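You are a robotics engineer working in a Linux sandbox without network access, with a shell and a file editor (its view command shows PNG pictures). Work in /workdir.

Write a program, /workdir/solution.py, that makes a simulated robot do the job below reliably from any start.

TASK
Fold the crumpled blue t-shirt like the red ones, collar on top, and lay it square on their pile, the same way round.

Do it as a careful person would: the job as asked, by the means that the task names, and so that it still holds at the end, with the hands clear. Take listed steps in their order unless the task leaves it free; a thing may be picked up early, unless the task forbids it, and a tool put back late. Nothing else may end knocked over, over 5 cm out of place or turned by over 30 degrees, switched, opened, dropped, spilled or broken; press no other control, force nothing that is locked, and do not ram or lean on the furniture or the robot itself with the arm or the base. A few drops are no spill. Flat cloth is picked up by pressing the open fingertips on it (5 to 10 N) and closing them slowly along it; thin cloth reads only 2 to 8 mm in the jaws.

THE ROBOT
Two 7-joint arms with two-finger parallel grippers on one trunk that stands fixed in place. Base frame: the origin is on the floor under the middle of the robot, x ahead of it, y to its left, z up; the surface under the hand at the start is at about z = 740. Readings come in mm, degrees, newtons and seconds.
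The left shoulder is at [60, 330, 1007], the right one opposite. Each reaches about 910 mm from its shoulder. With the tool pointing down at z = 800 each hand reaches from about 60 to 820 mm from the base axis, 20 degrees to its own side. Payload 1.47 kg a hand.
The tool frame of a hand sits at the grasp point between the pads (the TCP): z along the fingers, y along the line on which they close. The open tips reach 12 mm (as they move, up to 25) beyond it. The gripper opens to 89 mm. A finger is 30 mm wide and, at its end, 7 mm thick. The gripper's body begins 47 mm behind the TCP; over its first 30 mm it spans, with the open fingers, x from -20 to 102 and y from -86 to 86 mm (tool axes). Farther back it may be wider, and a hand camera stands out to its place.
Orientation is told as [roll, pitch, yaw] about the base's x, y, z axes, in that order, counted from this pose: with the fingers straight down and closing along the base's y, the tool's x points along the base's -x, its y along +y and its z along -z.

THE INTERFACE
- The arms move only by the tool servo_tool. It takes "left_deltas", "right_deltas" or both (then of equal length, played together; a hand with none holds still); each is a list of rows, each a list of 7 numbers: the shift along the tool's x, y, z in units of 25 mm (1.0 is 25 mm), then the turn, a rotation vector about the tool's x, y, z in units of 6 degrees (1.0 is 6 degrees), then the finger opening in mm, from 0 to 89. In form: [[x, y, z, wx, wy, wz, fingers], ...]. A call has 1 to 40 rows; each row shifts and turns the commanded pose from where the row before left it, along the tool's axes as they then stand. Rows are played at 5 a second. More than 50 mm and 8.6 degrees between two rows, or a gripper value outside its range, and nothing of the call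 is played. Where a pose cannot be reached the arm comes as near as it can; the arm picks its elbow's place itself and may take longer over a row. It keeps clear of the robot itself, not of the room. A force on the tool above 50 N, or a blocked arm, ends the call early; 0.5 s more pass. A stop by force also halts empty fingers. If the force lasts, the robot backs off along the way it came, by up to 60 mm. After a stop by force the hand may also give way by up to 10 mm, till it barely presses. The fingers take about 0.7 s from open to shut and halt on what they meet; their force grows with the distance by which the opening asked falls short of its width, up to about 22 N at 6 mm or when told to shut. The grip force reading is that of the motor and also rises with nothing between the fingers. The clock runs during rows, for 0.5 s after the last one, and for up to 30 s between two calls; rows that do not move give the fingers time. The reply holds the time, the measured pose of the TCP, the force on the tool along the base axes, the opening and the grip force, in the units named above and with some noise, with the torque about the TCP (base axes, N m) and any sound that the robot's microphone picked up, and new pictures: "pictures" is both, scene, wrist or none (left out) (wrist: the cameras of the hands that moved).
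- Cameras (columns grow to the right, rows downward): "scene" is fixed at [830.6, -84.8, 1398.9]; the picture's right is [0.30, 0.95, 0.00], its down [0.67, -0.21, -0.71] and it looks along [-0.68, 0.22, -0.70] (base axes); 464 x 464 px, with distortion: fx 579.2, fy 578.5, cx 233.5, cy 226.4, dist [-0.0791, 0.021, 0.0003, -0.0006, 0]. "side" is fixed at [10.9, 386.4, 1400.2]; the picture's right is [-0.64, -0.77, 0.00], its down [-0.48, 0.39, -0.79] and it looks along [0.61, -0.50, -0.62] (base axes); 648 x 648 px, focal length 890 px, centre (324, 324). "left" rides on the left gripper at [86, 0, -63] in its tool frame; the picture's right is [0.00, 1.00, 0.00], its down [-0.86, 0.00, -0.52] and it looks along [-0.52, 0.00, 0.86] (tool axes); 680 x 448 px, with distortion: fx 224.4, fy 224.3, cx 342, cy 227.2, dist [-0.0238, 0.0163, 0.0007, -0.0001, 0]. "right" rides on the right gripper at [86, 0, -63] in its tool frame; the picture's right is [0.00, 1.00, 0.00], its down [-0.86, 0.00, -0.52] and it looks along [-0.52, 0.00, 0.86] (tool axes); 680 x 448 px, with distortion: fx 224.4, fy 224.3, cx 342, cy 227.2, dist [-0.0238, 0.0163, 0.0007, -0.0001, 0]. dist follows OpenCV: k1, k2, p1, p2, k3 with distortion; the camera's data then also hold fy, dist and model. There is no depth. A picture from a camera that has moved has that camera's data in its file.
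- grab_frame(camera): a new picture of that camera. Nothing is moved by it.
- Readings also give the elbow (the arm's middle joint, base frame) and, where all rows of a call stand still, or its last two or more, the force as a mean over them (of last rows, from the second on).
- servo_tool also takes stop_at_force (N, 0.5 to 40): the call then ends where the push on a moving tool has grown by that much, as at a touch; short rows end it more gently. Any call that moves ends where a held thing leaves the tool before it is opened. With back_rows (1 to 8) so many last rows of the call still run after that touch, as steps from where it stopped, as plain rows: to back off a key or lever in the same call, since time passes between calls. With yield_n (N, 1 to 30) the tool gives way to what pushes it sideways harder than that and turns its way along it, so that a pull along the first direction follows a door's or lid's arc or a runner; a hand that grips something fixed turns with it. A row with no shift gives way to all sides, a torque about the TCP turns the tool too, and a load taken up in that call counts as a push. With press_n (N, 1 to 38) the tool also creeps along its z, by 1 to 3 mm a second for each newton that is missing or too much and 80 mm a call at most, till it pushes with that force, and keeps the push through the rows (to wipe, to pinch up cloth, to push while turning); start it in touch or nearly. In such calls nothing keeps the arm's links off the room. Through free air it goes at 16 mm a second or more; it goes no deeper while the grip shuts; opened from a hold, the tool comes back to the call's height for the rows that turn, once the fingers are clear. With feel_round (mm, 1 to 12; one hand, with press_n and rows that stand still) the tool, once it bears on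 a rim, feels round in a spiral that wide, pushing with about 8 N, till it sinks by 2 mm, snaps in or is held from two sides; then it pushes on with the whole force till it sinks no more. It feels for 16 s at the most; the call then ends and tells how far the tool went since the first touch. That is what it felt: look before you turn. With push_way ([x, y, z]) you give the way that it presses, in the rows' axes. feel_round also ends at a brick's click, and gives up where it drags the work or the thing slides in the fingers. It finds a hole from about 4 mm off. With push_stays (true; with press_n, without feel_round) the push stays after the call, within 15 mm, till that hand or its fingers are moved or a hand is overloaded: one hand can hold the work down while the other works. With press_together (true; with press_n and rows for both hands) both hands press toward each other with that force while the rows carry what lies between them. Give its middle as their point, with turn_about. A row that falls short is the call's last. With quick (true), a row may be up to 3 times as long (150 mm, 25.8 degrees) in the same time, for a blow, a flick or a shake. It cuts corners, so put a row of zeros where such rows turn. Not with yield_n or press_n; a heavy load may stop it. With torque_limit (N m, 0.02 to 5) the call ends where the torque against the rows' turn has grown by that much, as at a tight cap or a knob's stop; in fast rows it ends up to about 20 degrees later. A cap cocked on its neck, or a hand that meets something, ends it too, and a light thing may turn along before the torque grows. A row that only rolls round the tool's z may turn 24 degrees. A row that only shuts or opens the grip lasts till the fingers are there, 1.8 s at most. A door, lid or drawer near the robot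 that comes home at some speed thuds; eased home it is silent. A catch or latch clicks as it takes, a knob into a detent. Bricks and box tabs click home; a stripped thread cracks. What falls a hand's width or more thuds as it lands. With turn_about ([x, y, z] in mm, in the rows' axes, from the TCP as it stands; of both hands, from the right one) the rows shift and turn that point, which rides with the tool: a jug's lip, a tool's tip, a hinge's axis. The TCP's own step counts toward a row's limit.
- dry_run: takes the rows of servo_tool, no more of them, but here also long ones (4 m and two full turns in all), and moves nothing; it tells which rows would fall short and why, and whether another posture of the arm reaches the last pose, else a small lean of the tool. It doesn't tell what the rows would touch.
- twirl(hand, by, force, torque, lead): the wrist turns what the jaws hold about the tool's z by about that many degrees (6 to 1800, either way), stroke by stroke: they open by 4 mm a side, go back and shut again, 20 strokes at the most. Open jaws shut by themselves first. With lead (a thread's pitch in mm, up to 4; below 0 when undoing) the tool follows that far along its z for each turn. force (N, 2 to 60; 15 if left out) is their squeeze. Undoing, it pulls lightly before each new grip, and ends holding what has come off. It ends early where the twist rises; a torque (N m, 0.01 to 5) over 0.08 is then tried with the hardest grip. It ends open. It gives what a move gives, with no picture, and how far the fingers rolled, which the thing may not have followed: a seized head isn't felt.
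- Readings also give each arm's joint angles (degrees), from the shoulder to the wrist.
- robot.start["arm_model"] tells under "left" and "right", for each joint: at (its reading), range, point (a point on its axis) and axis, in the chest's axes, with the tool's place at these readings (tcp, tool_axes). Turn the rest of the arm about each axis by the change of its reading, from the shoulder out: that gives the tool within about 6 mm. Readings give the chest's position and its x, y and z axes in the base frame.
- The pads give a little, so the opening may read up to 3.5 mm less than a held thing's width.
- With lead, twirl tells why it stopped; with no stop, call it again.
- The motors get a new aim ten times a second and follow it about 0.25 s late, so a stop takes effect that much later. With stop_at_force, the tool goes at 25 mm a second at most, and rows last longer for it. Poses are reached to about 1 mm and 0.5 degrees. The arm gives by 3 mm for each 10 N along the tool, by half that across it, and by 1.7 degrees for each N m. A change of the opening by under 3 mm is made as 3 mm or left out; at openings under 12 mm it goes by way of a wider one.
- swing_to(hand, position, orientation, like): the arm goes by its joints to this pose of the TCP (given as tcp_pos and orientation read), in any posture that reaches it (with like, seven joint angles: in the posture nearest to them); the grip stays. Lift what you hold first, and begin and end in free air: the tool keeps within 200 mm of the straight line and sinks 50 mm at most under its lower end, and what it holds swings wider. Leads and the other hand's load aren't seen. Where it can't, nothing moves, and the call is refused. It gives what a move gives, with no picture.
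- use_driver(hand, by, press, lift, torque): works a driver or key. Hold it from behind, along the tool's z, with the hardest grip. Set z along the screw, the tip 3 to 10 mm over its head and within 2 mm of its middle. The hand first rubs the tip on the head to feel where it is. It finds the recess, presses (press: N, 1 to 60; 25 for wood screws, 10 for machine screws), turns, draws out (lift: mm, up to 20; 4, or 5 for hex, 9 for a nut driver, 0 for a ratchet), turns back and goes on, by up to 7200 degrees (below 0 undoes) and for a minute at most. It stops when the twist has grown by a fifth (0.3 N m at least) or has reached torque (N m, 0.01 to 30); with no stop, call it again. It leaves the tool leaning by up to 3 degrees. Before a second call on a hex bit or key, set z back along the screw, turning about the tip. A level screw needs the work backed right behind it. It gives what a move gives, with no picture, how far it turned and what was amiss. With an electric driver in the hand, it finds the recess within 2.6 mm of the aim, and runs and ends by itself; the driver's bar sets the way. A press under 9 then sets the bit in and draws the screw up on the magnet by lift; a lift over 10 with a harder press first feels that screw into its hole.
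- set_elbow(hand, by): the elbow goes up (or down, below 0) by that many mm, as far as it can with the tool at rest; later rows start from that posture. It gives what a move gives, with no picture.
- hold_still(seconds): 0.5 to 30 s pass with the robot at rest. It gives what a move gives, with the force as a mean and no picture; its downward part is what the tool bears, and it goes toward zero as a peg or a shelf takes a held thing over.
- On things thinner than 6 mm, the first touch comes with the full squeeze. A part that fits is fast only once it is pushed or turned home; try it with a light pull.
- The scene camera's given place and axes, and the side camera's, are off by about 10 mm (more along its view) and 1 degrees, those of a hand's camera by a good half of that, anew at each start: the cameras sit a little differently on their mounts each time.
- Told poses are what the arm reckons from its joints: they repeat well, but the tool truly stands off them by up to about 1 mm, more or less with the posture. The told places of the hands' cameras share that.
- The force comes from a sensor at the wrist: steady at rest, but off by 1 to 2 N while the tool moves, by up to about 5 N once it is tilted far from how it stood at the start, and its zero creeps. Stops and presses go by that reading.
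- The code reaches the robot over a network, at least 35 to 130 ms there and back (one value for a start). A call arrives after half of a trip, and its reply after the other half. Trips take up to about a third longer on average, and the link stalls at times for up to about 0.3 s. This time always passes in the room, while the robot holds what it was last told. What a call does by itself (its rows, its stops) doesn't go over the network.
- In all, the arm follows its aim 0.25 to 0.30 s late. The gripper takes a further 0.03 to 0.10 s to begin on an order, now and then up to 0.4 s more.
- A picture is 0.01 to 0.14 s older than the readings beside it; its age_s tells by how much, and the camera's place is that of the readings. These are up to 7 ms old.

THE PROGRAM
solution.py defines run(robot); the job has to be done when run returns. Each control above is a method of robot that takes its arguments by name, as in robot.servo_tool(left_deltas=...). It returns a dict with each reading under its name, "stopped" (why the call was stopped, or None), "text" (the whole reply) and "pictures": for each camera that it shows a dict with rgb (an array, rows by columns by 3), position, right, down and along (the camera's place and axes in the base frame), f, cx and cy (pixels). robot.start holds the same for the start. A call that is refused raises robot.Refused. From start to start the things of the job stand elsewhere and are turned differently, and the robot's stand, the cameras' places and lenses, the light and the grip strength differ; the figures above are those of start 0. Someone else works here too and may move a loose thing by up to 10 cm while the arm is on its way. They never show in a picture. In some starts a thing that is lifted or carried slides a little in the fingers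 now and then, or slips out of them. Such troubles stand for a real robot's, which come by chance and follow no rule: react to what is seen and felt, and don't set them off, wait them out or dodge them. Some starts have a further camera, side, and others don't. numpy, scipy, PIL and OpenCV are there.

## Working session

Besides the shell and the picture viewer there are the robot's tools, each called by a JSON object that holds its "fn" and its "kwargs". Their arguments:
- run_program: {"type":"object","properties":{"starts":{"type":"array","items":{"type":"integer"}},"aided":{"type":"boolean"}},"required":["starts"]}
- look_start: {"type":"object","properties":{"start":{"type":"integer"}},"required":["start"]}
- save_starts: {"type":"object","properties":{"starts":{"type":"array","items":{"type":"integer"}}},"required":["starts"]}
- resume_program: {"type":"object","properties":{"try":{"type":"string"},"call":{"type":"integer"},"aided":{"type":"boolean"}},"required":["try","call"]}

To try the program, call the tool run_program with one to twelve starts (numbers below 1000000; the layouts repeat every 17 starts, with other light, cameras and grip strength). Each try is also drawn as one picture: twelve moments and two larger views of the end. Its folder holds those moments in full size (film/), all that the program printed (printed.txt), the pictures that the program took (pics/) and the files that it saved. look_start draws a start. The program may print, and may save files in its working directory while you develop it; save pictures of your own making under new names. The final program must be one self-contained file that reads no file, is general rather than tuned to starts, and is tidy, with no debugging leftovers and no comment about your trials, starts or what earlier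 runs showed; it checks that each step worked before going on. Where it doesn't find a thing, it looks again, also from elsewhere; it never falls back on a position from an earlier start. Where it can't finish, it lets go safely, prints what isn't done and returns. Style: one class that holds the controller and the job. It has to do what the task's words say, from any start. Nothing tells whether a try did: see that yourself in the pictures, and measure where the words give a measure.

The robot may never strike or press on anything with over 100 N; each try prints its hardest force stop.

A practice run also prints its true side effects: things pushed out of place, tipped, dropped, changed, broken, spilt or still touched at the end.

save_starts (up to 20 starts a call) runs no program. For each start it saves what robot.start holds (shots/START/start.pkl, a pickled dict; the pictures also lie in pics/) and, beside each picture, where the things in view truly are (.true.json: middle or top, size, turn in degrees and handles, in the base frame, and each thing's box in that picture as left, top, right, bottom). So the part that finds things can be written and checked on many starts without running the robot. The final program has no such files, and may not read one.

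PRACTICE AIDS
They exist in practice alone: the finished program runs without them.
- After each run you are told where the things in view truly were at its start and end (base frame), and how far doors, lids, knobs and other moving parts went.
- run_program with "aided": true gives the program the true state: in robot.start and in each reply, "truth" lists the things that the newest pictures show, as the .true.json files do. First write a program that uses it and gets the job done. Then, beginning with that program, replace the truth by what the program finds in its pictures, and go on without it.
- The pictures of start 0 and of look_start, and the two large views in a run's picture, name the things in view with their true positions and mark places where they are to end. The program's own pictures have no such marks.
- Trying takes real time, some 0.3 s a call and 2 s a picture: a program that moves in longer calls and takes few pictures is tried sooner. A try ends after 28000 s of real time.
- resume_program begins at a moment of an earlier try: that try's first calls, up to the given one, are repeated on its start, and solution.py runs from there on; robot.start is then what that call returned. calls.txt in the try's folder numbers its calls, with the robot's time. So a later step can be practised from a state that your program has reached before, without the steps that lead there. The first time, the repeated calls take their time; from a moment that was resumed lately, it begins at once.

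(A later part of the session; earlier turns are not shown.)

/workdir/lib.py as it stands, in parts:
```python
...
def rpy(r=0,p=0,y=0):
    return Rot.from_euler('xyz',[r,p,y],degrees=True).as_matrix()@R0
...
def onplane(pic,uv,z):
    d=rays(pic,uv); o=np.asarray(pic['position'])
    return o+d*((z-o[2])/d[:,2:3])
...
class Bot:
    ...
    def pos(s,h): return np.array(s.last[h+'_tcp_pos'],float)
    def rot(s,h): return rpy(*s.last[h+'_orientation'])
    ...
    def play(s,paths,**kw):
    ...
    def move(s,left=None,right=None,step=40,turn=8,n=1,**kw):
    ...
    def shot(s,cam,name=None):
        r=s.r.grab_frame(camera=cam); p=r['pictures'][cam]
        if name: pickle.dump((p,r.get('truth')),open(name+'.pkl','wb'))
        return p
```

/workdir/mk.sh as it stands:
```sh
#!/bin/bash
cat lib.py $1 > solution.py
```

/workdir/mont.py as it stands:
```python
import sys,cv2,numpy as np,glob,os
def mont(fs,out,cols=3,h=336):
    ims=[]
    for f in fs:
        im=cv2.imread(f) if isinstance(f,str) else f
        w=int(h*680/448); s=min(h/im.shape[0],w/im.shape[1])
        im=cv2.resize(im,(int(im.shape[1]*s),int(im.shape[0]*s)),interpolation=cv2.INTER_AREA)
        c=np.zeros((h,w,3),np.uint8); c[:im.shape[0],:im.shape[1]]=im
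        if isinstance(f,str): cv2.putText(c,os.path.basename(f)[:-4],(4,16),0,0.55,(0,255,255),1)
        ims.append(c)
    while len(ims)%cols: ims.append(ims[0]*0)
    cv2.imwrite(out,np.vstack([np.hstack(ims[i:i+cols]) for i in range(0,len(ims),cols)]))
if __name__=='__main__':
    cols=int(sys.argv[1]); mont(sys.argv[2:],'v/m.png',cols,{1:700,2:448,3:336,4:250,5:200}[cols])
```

View /workdir/v/m.png

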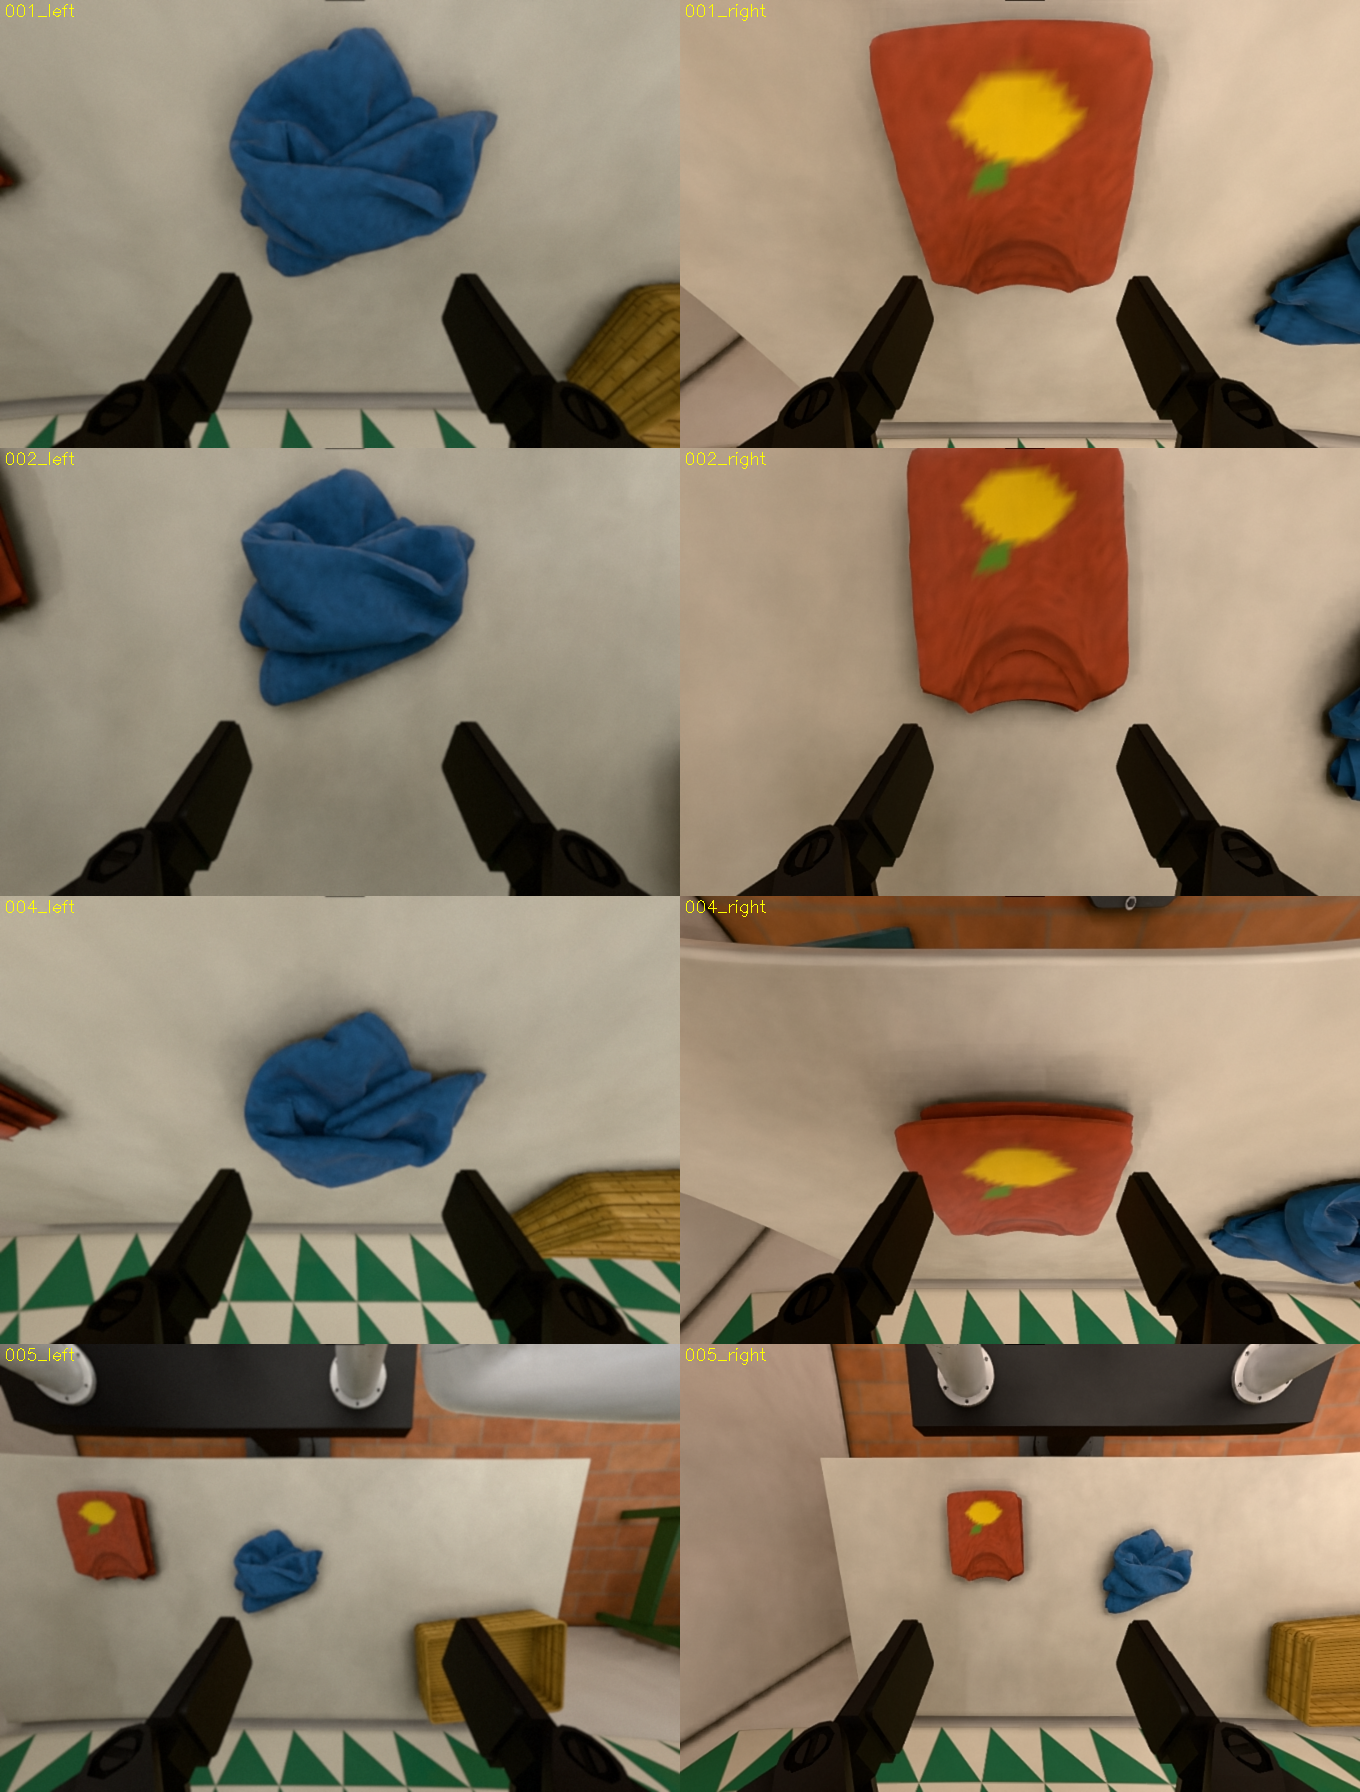

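```bash
cd /workdir; cat >> lib.py <<'E'
    def tr(s):
        for t in s.last.get('truth') or []:
            if 'blue' in t['name']: print('   TRUTH',{k:v for k,v in t.items() if k not in('box','corners','name')})
    def hold(s,hs,g,n,**kw):
        return s.play({h:[(s.pos(h),s.rot(h),s.g[h]+(g-s.g[h])*min(1,(k+1)/max(1,n-2))) for k in range(n)] for h in hs},**kw)
E
cat > e2.py <<'E'
def run(robot):
    b=Bot(robot)
    b.move(left=([503,205,800],rpy(0,0,0),50),right=([450,-200,1000],rpy(0,0,0)),pictures='wrist')
    b.move(left=([503,205,770],None))
    b.move(left=([503,205,740],None),step=10,stop_at_force=3)
    b.hold(['left'],0,10,press_n=6,pictures='both')
    b.move(left=([503,205,900],None),pictures='both'); b.tr()
    b.move(left=([503,114,1350],None),right=([450,-250,1000],rpy(60,0,0)),pictures='both'); b.tr()
    b.shot('side')
    for k in range(3):
        b.move(left=(None,rpy(0,0,-30*(k+1))),right=(None,None),pictures='both'); b.tr()
E
./mk.sh e2.py
```

```text
(no output)
```

{"fn": "run_program", "kwargs": {"starts": [0], "aided": true}}

```text
start 0: the program ran to its end; ended at 23 s after 10 calls; force stops 0; side effects: child tee is still touched; picture: runs/003_start0/film.png
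truly, at the start (base frame, mm): blue t-shirt middle [519.0, 114.0, 766.0], its own corners (two of the hem, then the upper outer ends) [[538.0, 111.0, 741.0], [496.0, 162.0, 741.0], [469.0, 195.0, 745.0], [595.0, 51.0, 741.0]], the middle of its top edge [503.0, 228.0, 741.0], 24% lying open; folded red t-shirt middle [425.0, -295.0, 771.0], turned -89.0 degrees; folded red t-shirt middle [435.0, -290.0, 750.0], turned -91.0 degrees
truly, at the end (base frame, mm): blue t-shirt middle [508.0, 118.0, 1075.0], its own corners (two of the hem, then the upper outer ends) [[515.0, 62.0, 867.0], [531.0, 139.0, 879.0], [491.0, 175.0, 1083.0], [560.0, 142.0, 1027.0]], the middle of its top edge [509.0, 148.0, 1225.0], 10% lying open; folded red t-shirt middle [425.0, -295.0, 771.0], turned -89.0 degrees; folded red t-shirt middle [435.0, -290.0, 750.0], turned -91.0 degrees
 [502.9, 204.1, 771.9] [-0.1, 0.0, 0.0] F[-0.1, 0.3, 4.5] w50.2 g0| r [449.9, -200.5, 1000.0] [0.1, -0.1, 0.1] F[-0.1, 0.3, -0.2] w88.9 g0| 
t=4.9 real=23 l [503.5, 205.0, 771.8] [-0.1, -0.1, 0.1] F[0.5, 0.6, 2.8] w50.2 g0| r [449.8, -200.5, 1000.0] [0.1, -0.1, 0.1] F[-0.2, 0.2, 0.0] w88.9 g0| stopped in row 2 (left hand): the force on the tool changed by as much as was asked; the commanded pose now lies on the row's line, as far along as the tool got
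t=14.0 real=80 l [503.8, 203.4, 770.4] [-0.3, -0.4, 0.1] F[0.2, -0.5, 5.5] w6.5 g6| r [449.9, -200.6, 999.9] [0.1, -0.1, 0.1] F[-0.1, 0.4, 0.1] w88.9 g0| 
t=15.6 real=92 l [502.3, 205.0, 896.9] [-0.1, -0.1, 0.1] F[0.2, -0.5, -0.3] w5.7 g3| r [450.0, -200.6, 999.9] [0.1, -0.1, 0.1] F[0.0, 0.1, 0.1] w88.9 g0| 
   TRUTH {'centre': [516.0, 135.0, 788.0], 'top_z': 905.0, 'own_corners': [[533.0, 128.0, 741.0], [479.0, 172.0, 741.0], [442.0, 206.0, 749.0], [601.0, 89.0, 741.0]], 'lies_open': 0.23, 'neck': [498.0, 220.0, 864.0]}
t=18.3 real=114 l [502.7, 132.6, 1259.1] [-0.2, -0.1, 0.0] F[0.1, 0.7, 0.2] w5.7 g3| r [450.2, -241.5, 1000.1] [50.1, 0.0, 0.1] F[0.2, 0.2, -0.2] w88.9 g0| 
   TRUTH {'centre': [521.0, 127.0, 1080.0], 'top_z': 1264.0, 'own_corners': [[567.0, 93.0, 873.0], [526.0, 160.0, 884.0], [469.0, 156.0, 1086.0], [543.0, 179.0, 1032.0]], 'lies_open': 0.1, 'neck': [498.0, 149.0, 1228.0]}
t=20.7 real=128 l [501.5, 132.0, 1257.5] [0.4, 0.1, -30.0] F[0.2, 0.0, -0.3] w5.7 g4| r [450.5, -241.6, 1000.1] [50.0, 0.0, 0.1] F[0.0, 0.3, -0.2] w88.9 g0| 
   TRUTH {'centre': [513.0, 120.0, 1077.0], 'top_z': 1263.0, 'own_corners': [[542.0, 68.0, 870.0], [528.0, 147.0, 881.0], [482.0, 170.0, 1085.0], [556.0, 157.0, 1029.0]], 'lies_open': 0.1, 'neck': [505.0, 149.0, 1227.0]}
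t=22.0 real=137 l [501.5, 132.5, 1257.4] [0.1, -0.2, -41.1] F[0.1, 0.1, -0.3] w5.7 g4| r [449.7, -241.6, 1000.0] [50.0, 0.0, 0.1] F[0.1, 0.5, -0.1] w88.9 g0| 
   TRUTH {'centre': [510.0, 119.0, 1077.0], 'top_z': 1263.0, 'own_corners': [[519.0, 67.0, 869.0], [529.0, 144.0, 881.0], [489.0, 174.0, 1085.0], [560.0, 146.0, 1028.0]], 'lies_open': 0.1, 'neck': [509.0, 148.0, 1227.0]}
t=23.1 real=145 l [500.4, 132.4, 1255.8] [0.3, -0.6, -44.5] F[0.3, 0.1, -0.5] w5.7 g3| r [449.8, -241.6, 1000.0] [50.0, 0.0, 0.1] F[0.3, 0.3, -0.1] w88.9 g0| 
   TRUTH {'centre': [508.0, 118.0, 1075.0], 'top_z': 1261.0, 'own_corners': [[515.0, 61.0, 867.0], [530.0, 138.0, 879.0], [491.0, 175.0, 1083.0], [560.0, 142.0, 1027.0]], 'lies_open': 0.1, 'neck': [509.0, 148.0, 1225.0]}
```

```bash
cd /workdir; d=$(ls -d runs/* | tail -1); cat $d/printed.txt | cut -c1-330; ls $d/pics/*.png
```

```text
t=2.8 real=10 l [503.9, 205.6, 799.7] [0.1, 0.0, 0.1] F[0.1, -0.1, 0.2] w49.8 g0| r [449.9, -200.5, 999.9] [0.1, -0.1, 0.1] F[0.0, 0.1, 0.1] w88.9 g0| 
t=3.9 real=16 l [502.9, 204.1, 771.9] [-0.1, 0.0, 0.0] F[-0.1, 0.3, 4.5] w50.2 g0| r [449.9, -200.5, 1000.0] [0.1, -0.1, 0.1] F[-0.1, 0.3, -0.2] w88.9 g0| 
t=4.9 real=23 l [503.5, 205.0, 771.8] [-0.1, -0.1, 0.1] F[0.5, 0.6, 2.8] w50.2 g0| r [449.8, -200.5, 1000.0] [0.1, -0.1, 0.1] F[-0.2, 0.2, 0.0] w88.9 g0| stopped in row 2 (left hand): the force on the tool changed by as much as was asked; the commanded pose now lies on the row's line, as far along as the tool got
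t=14.0 real=80 l [503.8, 203.4, 770.4] [-0.3, -0.4, 0.1] F[0.2, -0.5, 5.5] w6.5 g6| r [449.9, -200.6, 999.9] [0.1, -0.1, 0.1] F[-0.1, 0.4, 0.1] w88.9 g0| 
t=15.6 real=92 l [502.3, 205.0, 896.9] [-0.1, -0.1, 0.1] F[0.2, -0.5, -0.3] w5.7 g3| r [450.0, -200.6, 999.9] [0.1, -0.1, 0.1] F[0.0, 0.1, 0.1] w88.9 g0| 
   TRUTH {'centre': [516.0, 135.0, 788.0], 'top_z': 905.0, 'own_corners': [[533.0, 128.0, 741.0], [479.0, 172.0, 741.0], [442.0, 206.0, 749.0], [601.0, 89.0, 741.0]], 'lies_open': 0.23, 'neck': [498.0, 220.0, 864.0]}
t=18.3 real=114 l [502.7, 132.6, 1259.1] [-0.2, -0.1, 0.0] F[0.1, 0.7, 0.2] w5.7 g3| r [450.2, -241.5, 1000.1] [50.1, 0.0, 0.1] F[0.2, 0.2, -0.2] w88.9 g0| 
   TRUTH {'centre': [521.0, 127.0, 1080.0], 'top_z': 1264.0, 'own_corners': [[567.0, 93.0, 873.0], [526.0, 160.0, 884.0], [469.0, 156.0, 1086.0], [543.0, 179.0, 1032.0]], 'lies_open': 0.1, 'neck': [498.0, 149.0, 1228.0]}
t=20.7 real=128 l [501.5, 132.0, 1257.5] [0.4, 0.1, -30.0] F[0.2, 0.0, -0.3] w5.7 g4| r [450.5, -241.6, 1000.1] [50.0, 0.0, 0.1] F[0.0, 0.3, -0.2] w88.9 g0| 
   TRUTH {'centre': [513.0, 120.0, 1077.0], 'top_z': 1263.0, 'own_corners': [[542.0, 68.0, 870.0], [528.0, 147.0, 881.0], [482.0, 170.0, 1085.0], [556.0, 157.0, 1029.0]], 'lies_open': 0.1, 'neck': [505.0, 149.0, 1227.0]}
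t=22.0 real=137 l [501.5, 132.5, 1257.4] [0.1, -0.2, -41.1] F[0.1, 0.1, -0.3] w5.7 g4| r [449.7, -241.6, 1000.0] [50.0, 0.0, 0.1] F[0.1, 0.5, -0.1] w88.9 g0| 
   TRUTH {'centre': [510.0, 119.0, 1077.0], 'top_z': 1263.0, 'own_corners': [[519.0, 67.0, 869.0], [529.0, 144.0, 881.0], [489.0, 174.0, 1085.0], [560.0, 146.0, 1028.0]], 'lies_open': 0.1, 'neck': [509.0, 148.0, 1227.0]}
t=23.1 real=145 l [500.4, 132.4, 1255.8] [0.3, -0.6, -44.5] F[0.3, 0.1, -0.5] w5.7 g3| r [449.8, -241.6, 1000.0] [50.0, 0.0, 0.1] F[0.3, 0.3, -0.1] w88.9 g0| 
   TRUTH {'centre': [508.0, 118.0, 1075.0], 'top_z': 1261.0, 'own_corners': [[515.0, 61.0, 867.0], [530.0, 138.0, 879.0], [491.0, 175.0, 1083.0], [560.0, 142.0, 1027.0]], 'lies_open': 0.1, 'neck': [509.0, 148.0, 1225.0]}
runs/003_start0/pics/000_left.png
runs/003_start0/pics/000_right.png
runs/003_start0/pics/000_scene.png
runs/003_start0/pics/000_side.png
runs/003_start0/pics/001_left.png
runs/003_start0/pics/001_right.png
runs/003_start0/pics/004_left.png
runs/003_start0/pics/004_scene.png
runs/003_start0/pics/005_left.png
runs/003_start0/pics/005_scene.png
runs/003_start0/pics/006_left.png
runs/003_start0/pics/006_right.png
runs/003_start0/pics/006_scene.png
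runs/003_start0/pics/007_side.png
runs/003_start0/pics/008_left.png
runs/003_start0/pics/008_right.png
runs/003_start0/pics/008_scene.png
runs/003_start0/pics/009_left.png
runs/003_start0/pics/009_right.png
runs/003_start0/pics/009_scene.png
runs/003_start0/pics/010_left.png
runs/003_start0/pics/010_right.png
runs/003_start0/pics/010_scene.png
```

```bash
cd /workdir; d=runs/003_start0/pics; python3 mont.py 3 $d/001_left.png $d/004_left.png $d/005_left.png $d/005_scene.png $d/006_*.png $d/007* $d/008_right.png $d/010*.png
```

```text
Traceback (most recent call last):
  File "/workdir/mont.py", line 14, in <module>
    cols=int(sys.argv[1]); mont(sys.argv[2:],'v/m.png',cols,{1:700,2:448,3:336,4:250,5:200}[cols])
                           ~~~~^^^^^^^^^^^^^^^^^^^^^^^^^^^^^^^^^^^^^^^^^^^^^^^^^^^^^^^^^^^^^^^^^^^
  File "/workdir/mont.py", line 6, in mont
    w=int(h*680/448); s=min(h/im.shape[0],w/im.shape[1])
                              ^^^^^^^^
AttributeError: 'NoneType' object has no attribute 'shape'
```

View /workdir/v/m.png

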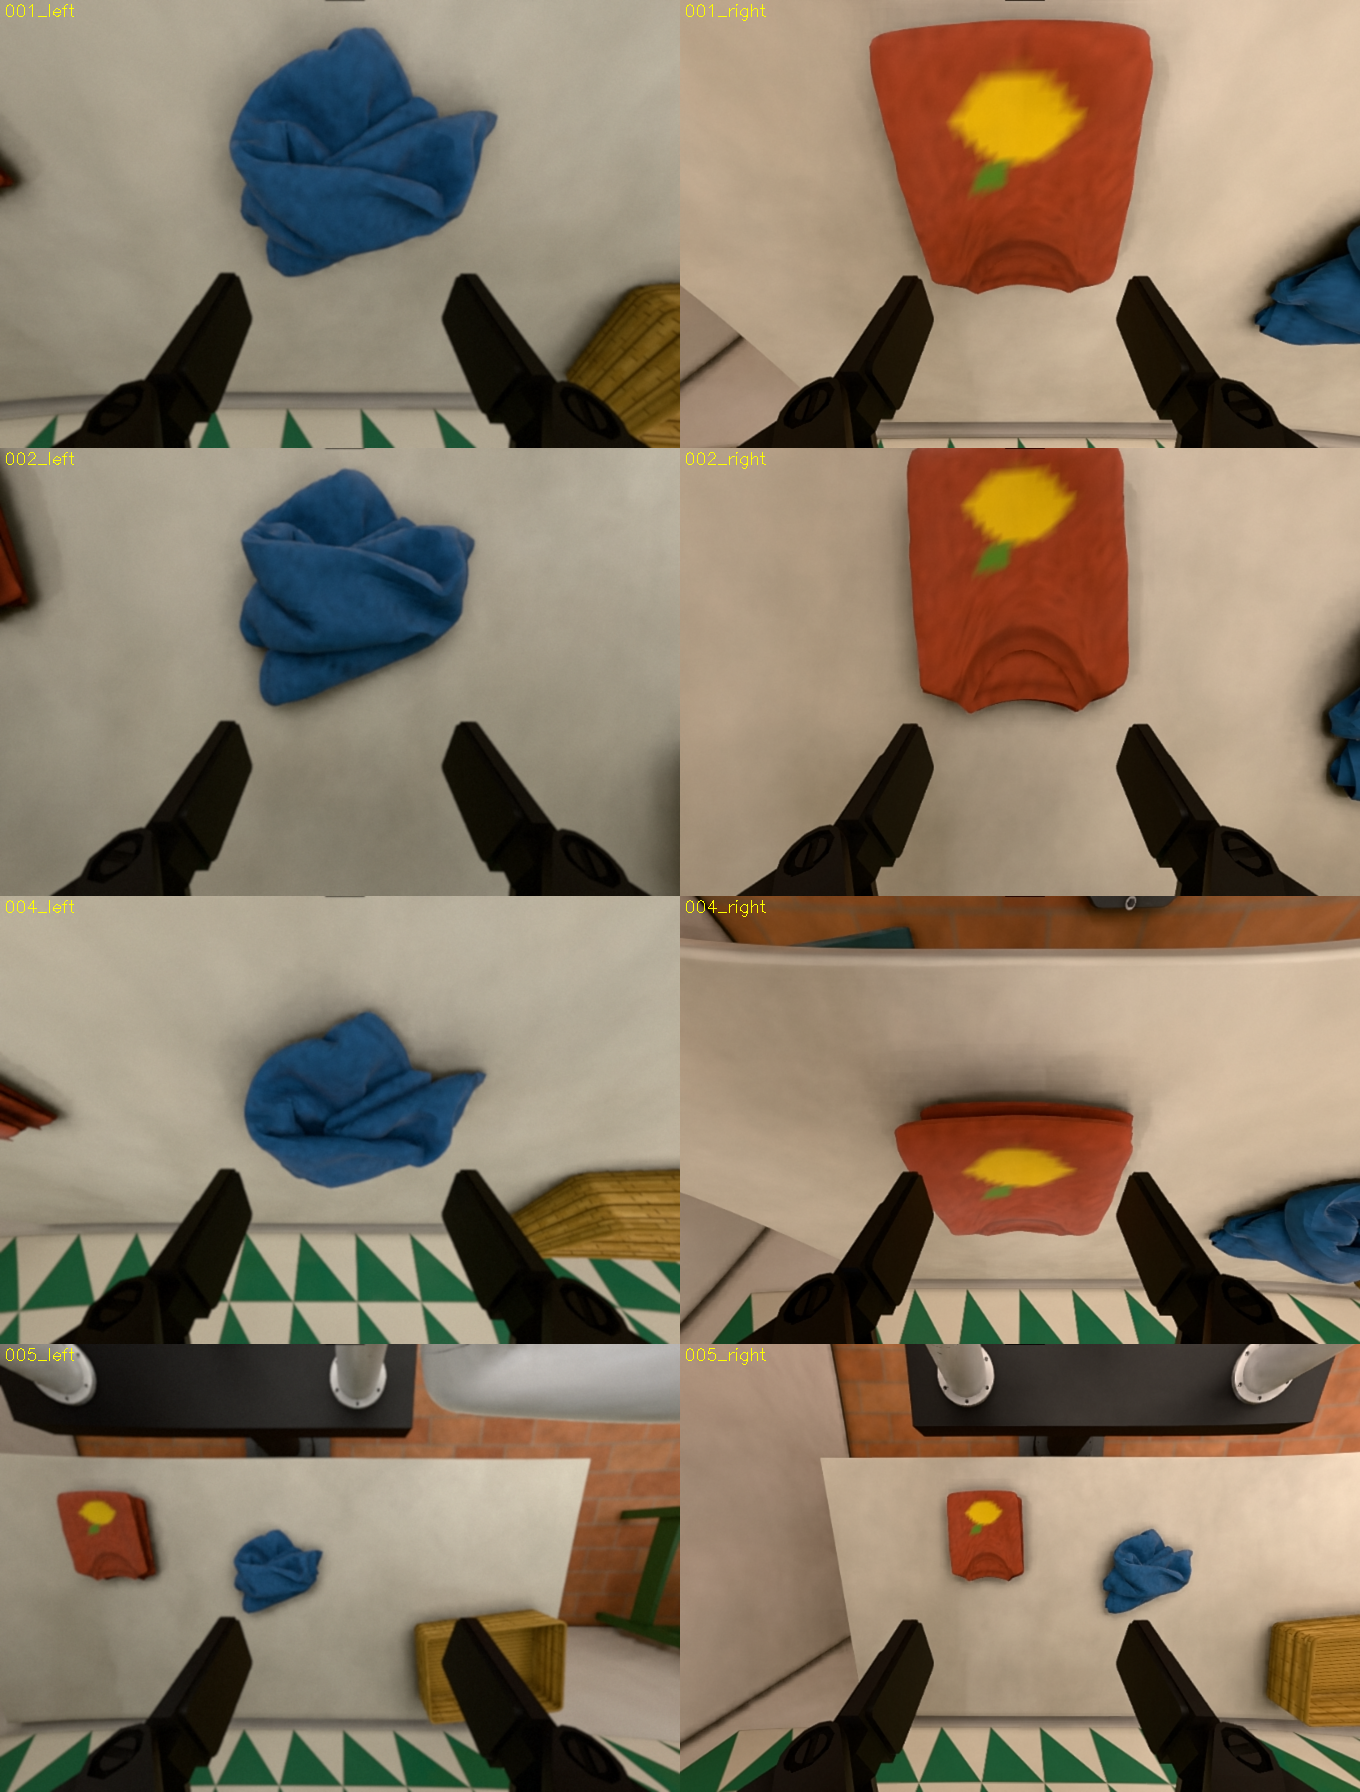

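```bash
cd /workdir; sed -i "s/mont(sys.argv\[2:\],/mont([a for a in sys.argv[2:] if a.endswith('png')],/" mont.py; d=runs/003_start0/pics; python3 mont.py 3 $d/001_left.png $d/004_left.png $d/005_left.png $d/005_scene.png $d/006_*.png $d/007* $d/008_right.png $d/010*.png
```

```text
(no output)
```

View /workdir/v/m.png

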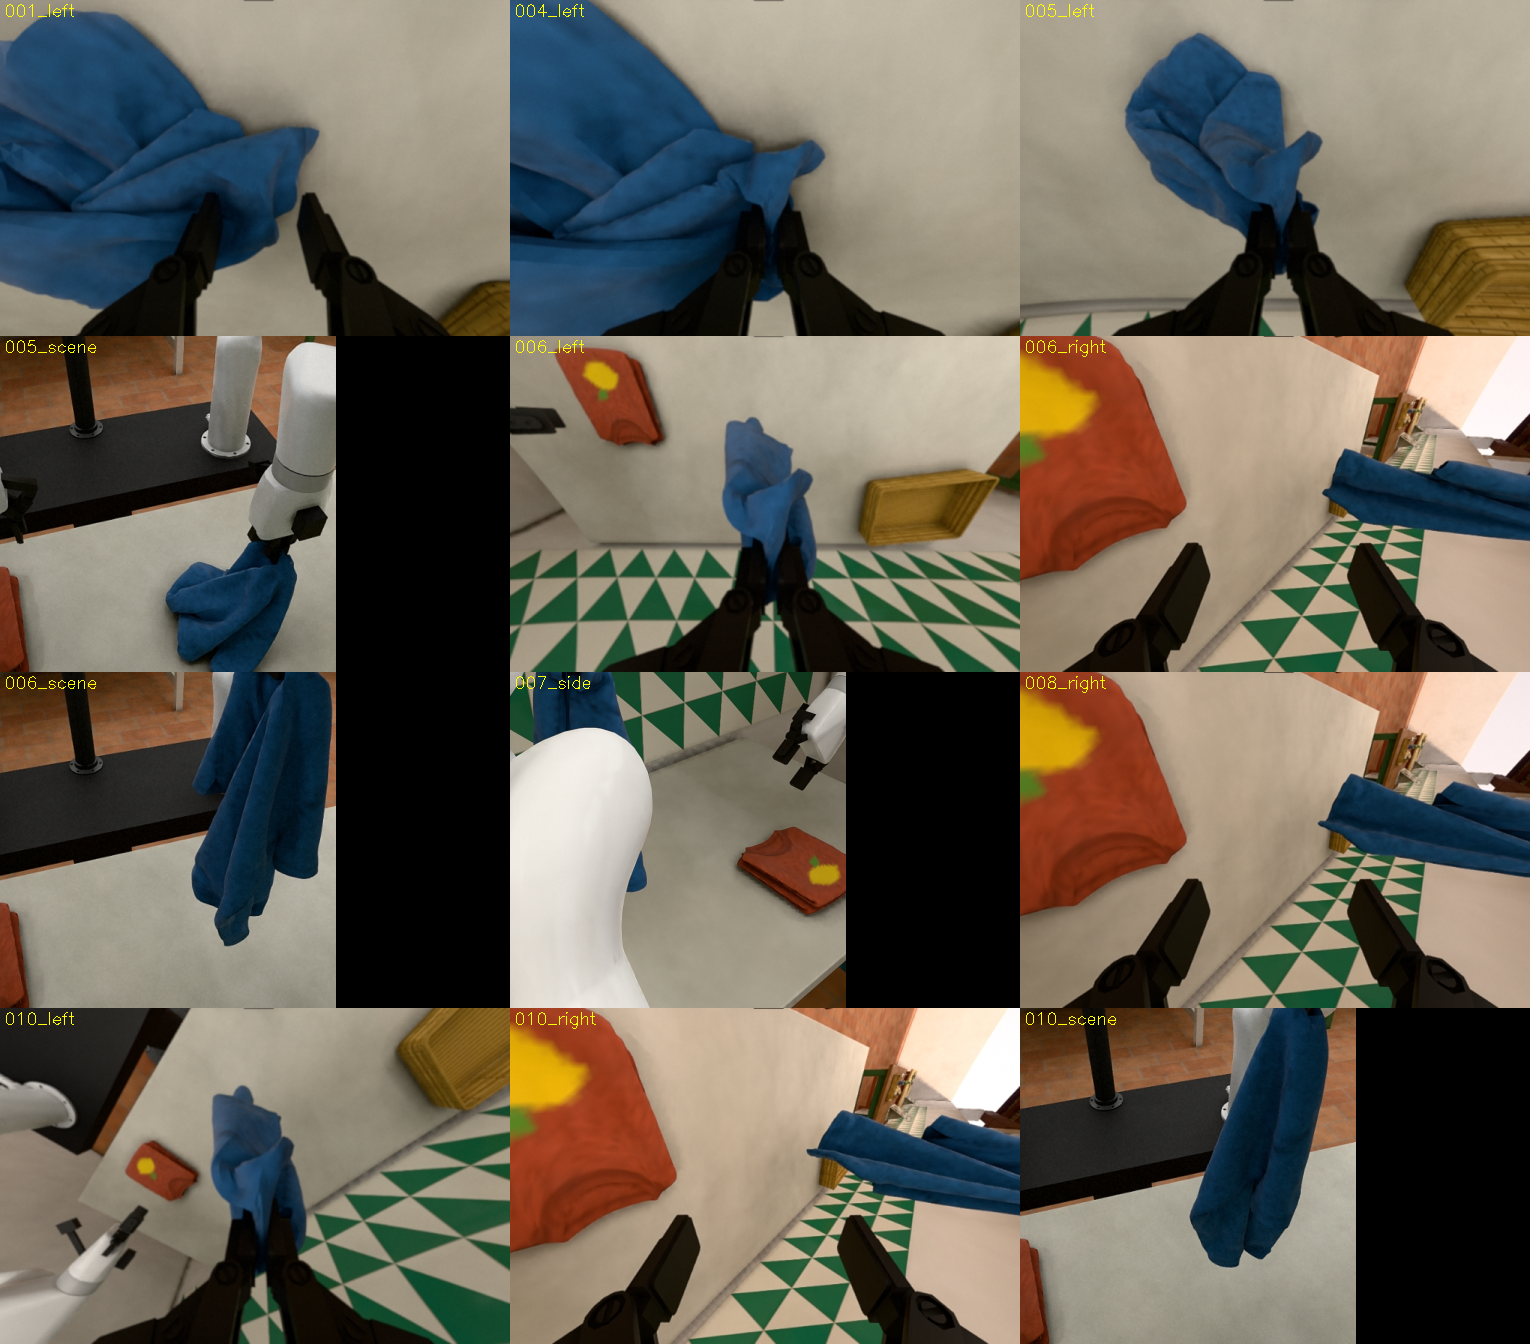

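```bash
cd /workdir; which gcc cc g++ clang tcc; python3 -c "import numba" ; python3 -c "import mujoco"; python3 -c "import matplotlib"; cat >> lib.py <<'E'
    def glide(s,**kw):
        return s.move(step=90,turn=20,quick=True,**kw)
    def path(s,ways,step=45,turn=8,**kw):
        """ways: {hand:[(p,R,g),...]} equal numbers of waypoints"""
        cur={h:(s.pos(h),s.rot(h),s.g[h]) for h in ways}; paths={h:[] for h in ways}
        for k in range(len(next(iter(ways.values())))):
            T={}; n=1
            for h in ways:
                t=list(ways[h][k])+[None]*2; p0,Q0,g0=cur[h]
                p=p0 if t[0] is None else np.array(t[0],float); Q=Q0 if t[1] is None else t[1]; g=g0 if t[2] is None else t[2]
                w=Rot.from_matrix(Q0.T@Q).as_rotvec(); T[h]=(p,Q,g,w)
                n=max(n,int(np.ceil(np.linalg.norm(p-p0)/step)),int(np.ceil(np.degrees(np.linalg.norm(w))/turn)))
            for h,(p,Q,g,w) in T.items():
                p0,Q0,g0=cur[h]
                paths[h]+=[(p0+(p-p0)*i/n,Q0@Rot.from_rotvec(w*i/n).as_matrix(),g) for i in range(1,n+1)]
                cur[h]=(p,Q,g)
        return s.play(paths,**kw)
    def pinch(s,hs,press=6):
        s.play({h:[(s.pos(h),s.rot(h),g) for g in(s.g[h],s.g[h],s.g[h]/2,0)] for h in hs},press_n=press)
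    def turn_out(s):
        s.play({h:[(s.pos(h),rpy(0,0,sg*180*k/8),89) for k in range(1,9)] for h,sg in(('left',1),('right',-1))},quick=True)
SH={'left':np.array([60,330,1007.]),'right':np.array([60,-330,1007.])}
def ori(psi=0,tilt=0,lean=None):
    lean=np.radians(psi if lean is None else lean)
    return Rot.from_rotvec(np.radians(tilt)*np.array([np.sin(lean),-np.cos(lean),0])).as_matrix()@rpy(0,0,psi+180)
def azim(h,p): return np.degrees(np.arctan2(p[1]-SH[h][1],p[0]-SH[h][0]))
def wristd(h,p,R):
    w=np.array(p)-247*R[:,2]-SH[h]; a=w@R[:,2]; r=np.sqrt(max(w@w-a*a,0))
    return np.hypot(a,r-76)
def reach(h,p,psi=None,least=0,lim=615):
    az=azim(h,p); psi=az if psi is None else psi
    for t in range(int(least),100,2):
        R=ori(psi,t,az)
        if wristd(h,p,R)<lim: break
    return (np.array(p,float),R)
def blue(rgb):
    f=cv2.GaussianBlur(rgb,(3,3),0).astype(np.float32)
    r,g,b=f[...,0],f[...,1],f[...,2]
    return ((b-r)/(b+r+20)>0.2)&(b>g*1.05)
def bluepts(pic,z=744):
    m=blue(pic['rgb']).astype(np.uint8)
    n,lab,st,_=cv2.connectedComponentsWithStats(m)
    k=1+np.argmax(st[1:,4]); v,u=np.nonzero(lab==k)
    return onplane(pic,np.c_[u,v],z)
def viewpose(h,x,y,z=1230,psi=0,tilt=20):
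    R=ori(psi,tilt); return (np.array([x,y,z])-R@np.array([86,0,-63.]),R)
E
cat > e3.py <<'E'
def run(robot):
    b=Bot(robot)
    c=np.array([t for t in robot.start['truth'] if 'blue' in t['name']][0]['centre'])
    py=c[1]-400
    b.turn_out()
    b.glide(left=([c[0],c[1],850],ori(0),60),right=([450,-300,1100],ori(0)))
    b.move(left=([c[0],c[1],760],None),step=15,stop_at_force=3)
    b.pinch(['left'])
    x=480; y0=c[1]-170
    b.path({'left':[reach('left',[c[0],c[1],950]),reach('left',[x,y0,1280])]}); b.tr()
    b.path({'left':[reach('left',[x,y0+20,1150]),reach('left',[x,y0+220,950]),reach('left',[x,y0+400,850])]}); b.tr()
    b.glide(right=viewpose('right',x,y0,1130),pictures='wrist'); b.tr()
    P=bluepts(b.last['pictures']['right']); tip=P[P[:,1]<P[:,1].min()+8].mean(0); print('tip',tip)
    p=tip+[0,18,0]
    b.glide(right=([p[0],p[1],800],ori(90),50),pictures='wrist')
    b.move(right=([p[0],p[1],768],None))
    b.pinch(['right'])
    b.move(left=(None,None,60))
    b.path({'left':[([x-50,y0+500,1000],ori(0),89),viewpose('left',x,y0+500,1130)],'right':[reach('right',[p[0],p[1]+80,950],60),reach('right',[x,y0+300,1380])]},pictures='both'); b.tr()
    b.path({'right':[reach('right',[x,y0+290,1250]),reach('right',[x,y0+100,1020]),reach('right',[x,y0-100,880])]}); b.tr()
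    b.glide(left=viewpose('left',x,y0+300,1130),pictures='wrist'); b.tr()
    P=bluepts(b.last['pictures']['left']); tip=P[P[:,1]>P[:,1].max()-8].mean(0); print('tip',tip)
    p=tip-[0,18,0]
    b.glide(left=([p[0],p[1],800],ori(-90),50),pictures='wrist')
    b.move(left=([p[0],p[1],768],None))
    b.pinch(['left'])
    yc=y0+170
    b.path({'left':[reach('left',[x,yc+230,1150],-90)],'right':[reach('right',[x,yc-230,1150],90)]},pictures='both'); b.tr()
    for k in range(5):
        b.move(left=(b.pos('left')+[0,10,0],None),right=(b.pos('right')-[0,10,0],None),stop_at_force=2.5); b.tr()
        if b.last['stopped']: break
    b.shot('side'); b.shot('scene')
    w=(b.pos('left')[1]-b.pos('right')[1])/2-5
    b.path({h:[reach(h,[xx,yc+sg*w,zz],-90*sg) for xx,zz in((330,1150),(330,1030),(550,830),(680,790))] for h,sg in(('left',1),('right',-1))}); b.tr()
    b.move(left=(None,None,50),right=(None,None,50))
    b.path({'left':[(b.pos('left')+[0,0,80],None),viewpose('left',520,yc+100,1230)],'right':[(b.pos('right')+[0,0,80],None),([450,-350,1100],ori(0))]},step=90,turn=20,quick=True,pictures='both'); b.tr()
E
./mk.sh e3.py
```

```text
which: no gcc in (/usr/local/sbin:/usr/local/bin:/usr/sbin:/usr/bin:/sbin:/bin)
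which: no cc in (/usr/local/sbin:/usr/local/bin:/usr/sbin:/usr/bin:/sbin:/bin)
which: no g++ in (/usr/local/sbin:/usr/local/bin:/usr/sbin:/usr/bin:/sbin:/bin)
which: no clang in (/usr/local/sbin:/usr/local/bin:/usr/sbin:/usr/bin:/sbin:/bin)
which: no tcc in (/usr/local/sbin:/usr/local/bin:/usr/sbin:/usr/bin:/sbin:/bin)
Traceback (most recent call last):
  File "<string>", line 1, in <module>
    import numba
ModuleNotFoundError: No module named 'numba'
Traceback (most recent call last):
  File "<string>", line 1, in <module>
    import matplotlib
ModuleNotFoundError: No module named 'matplotlib'
```

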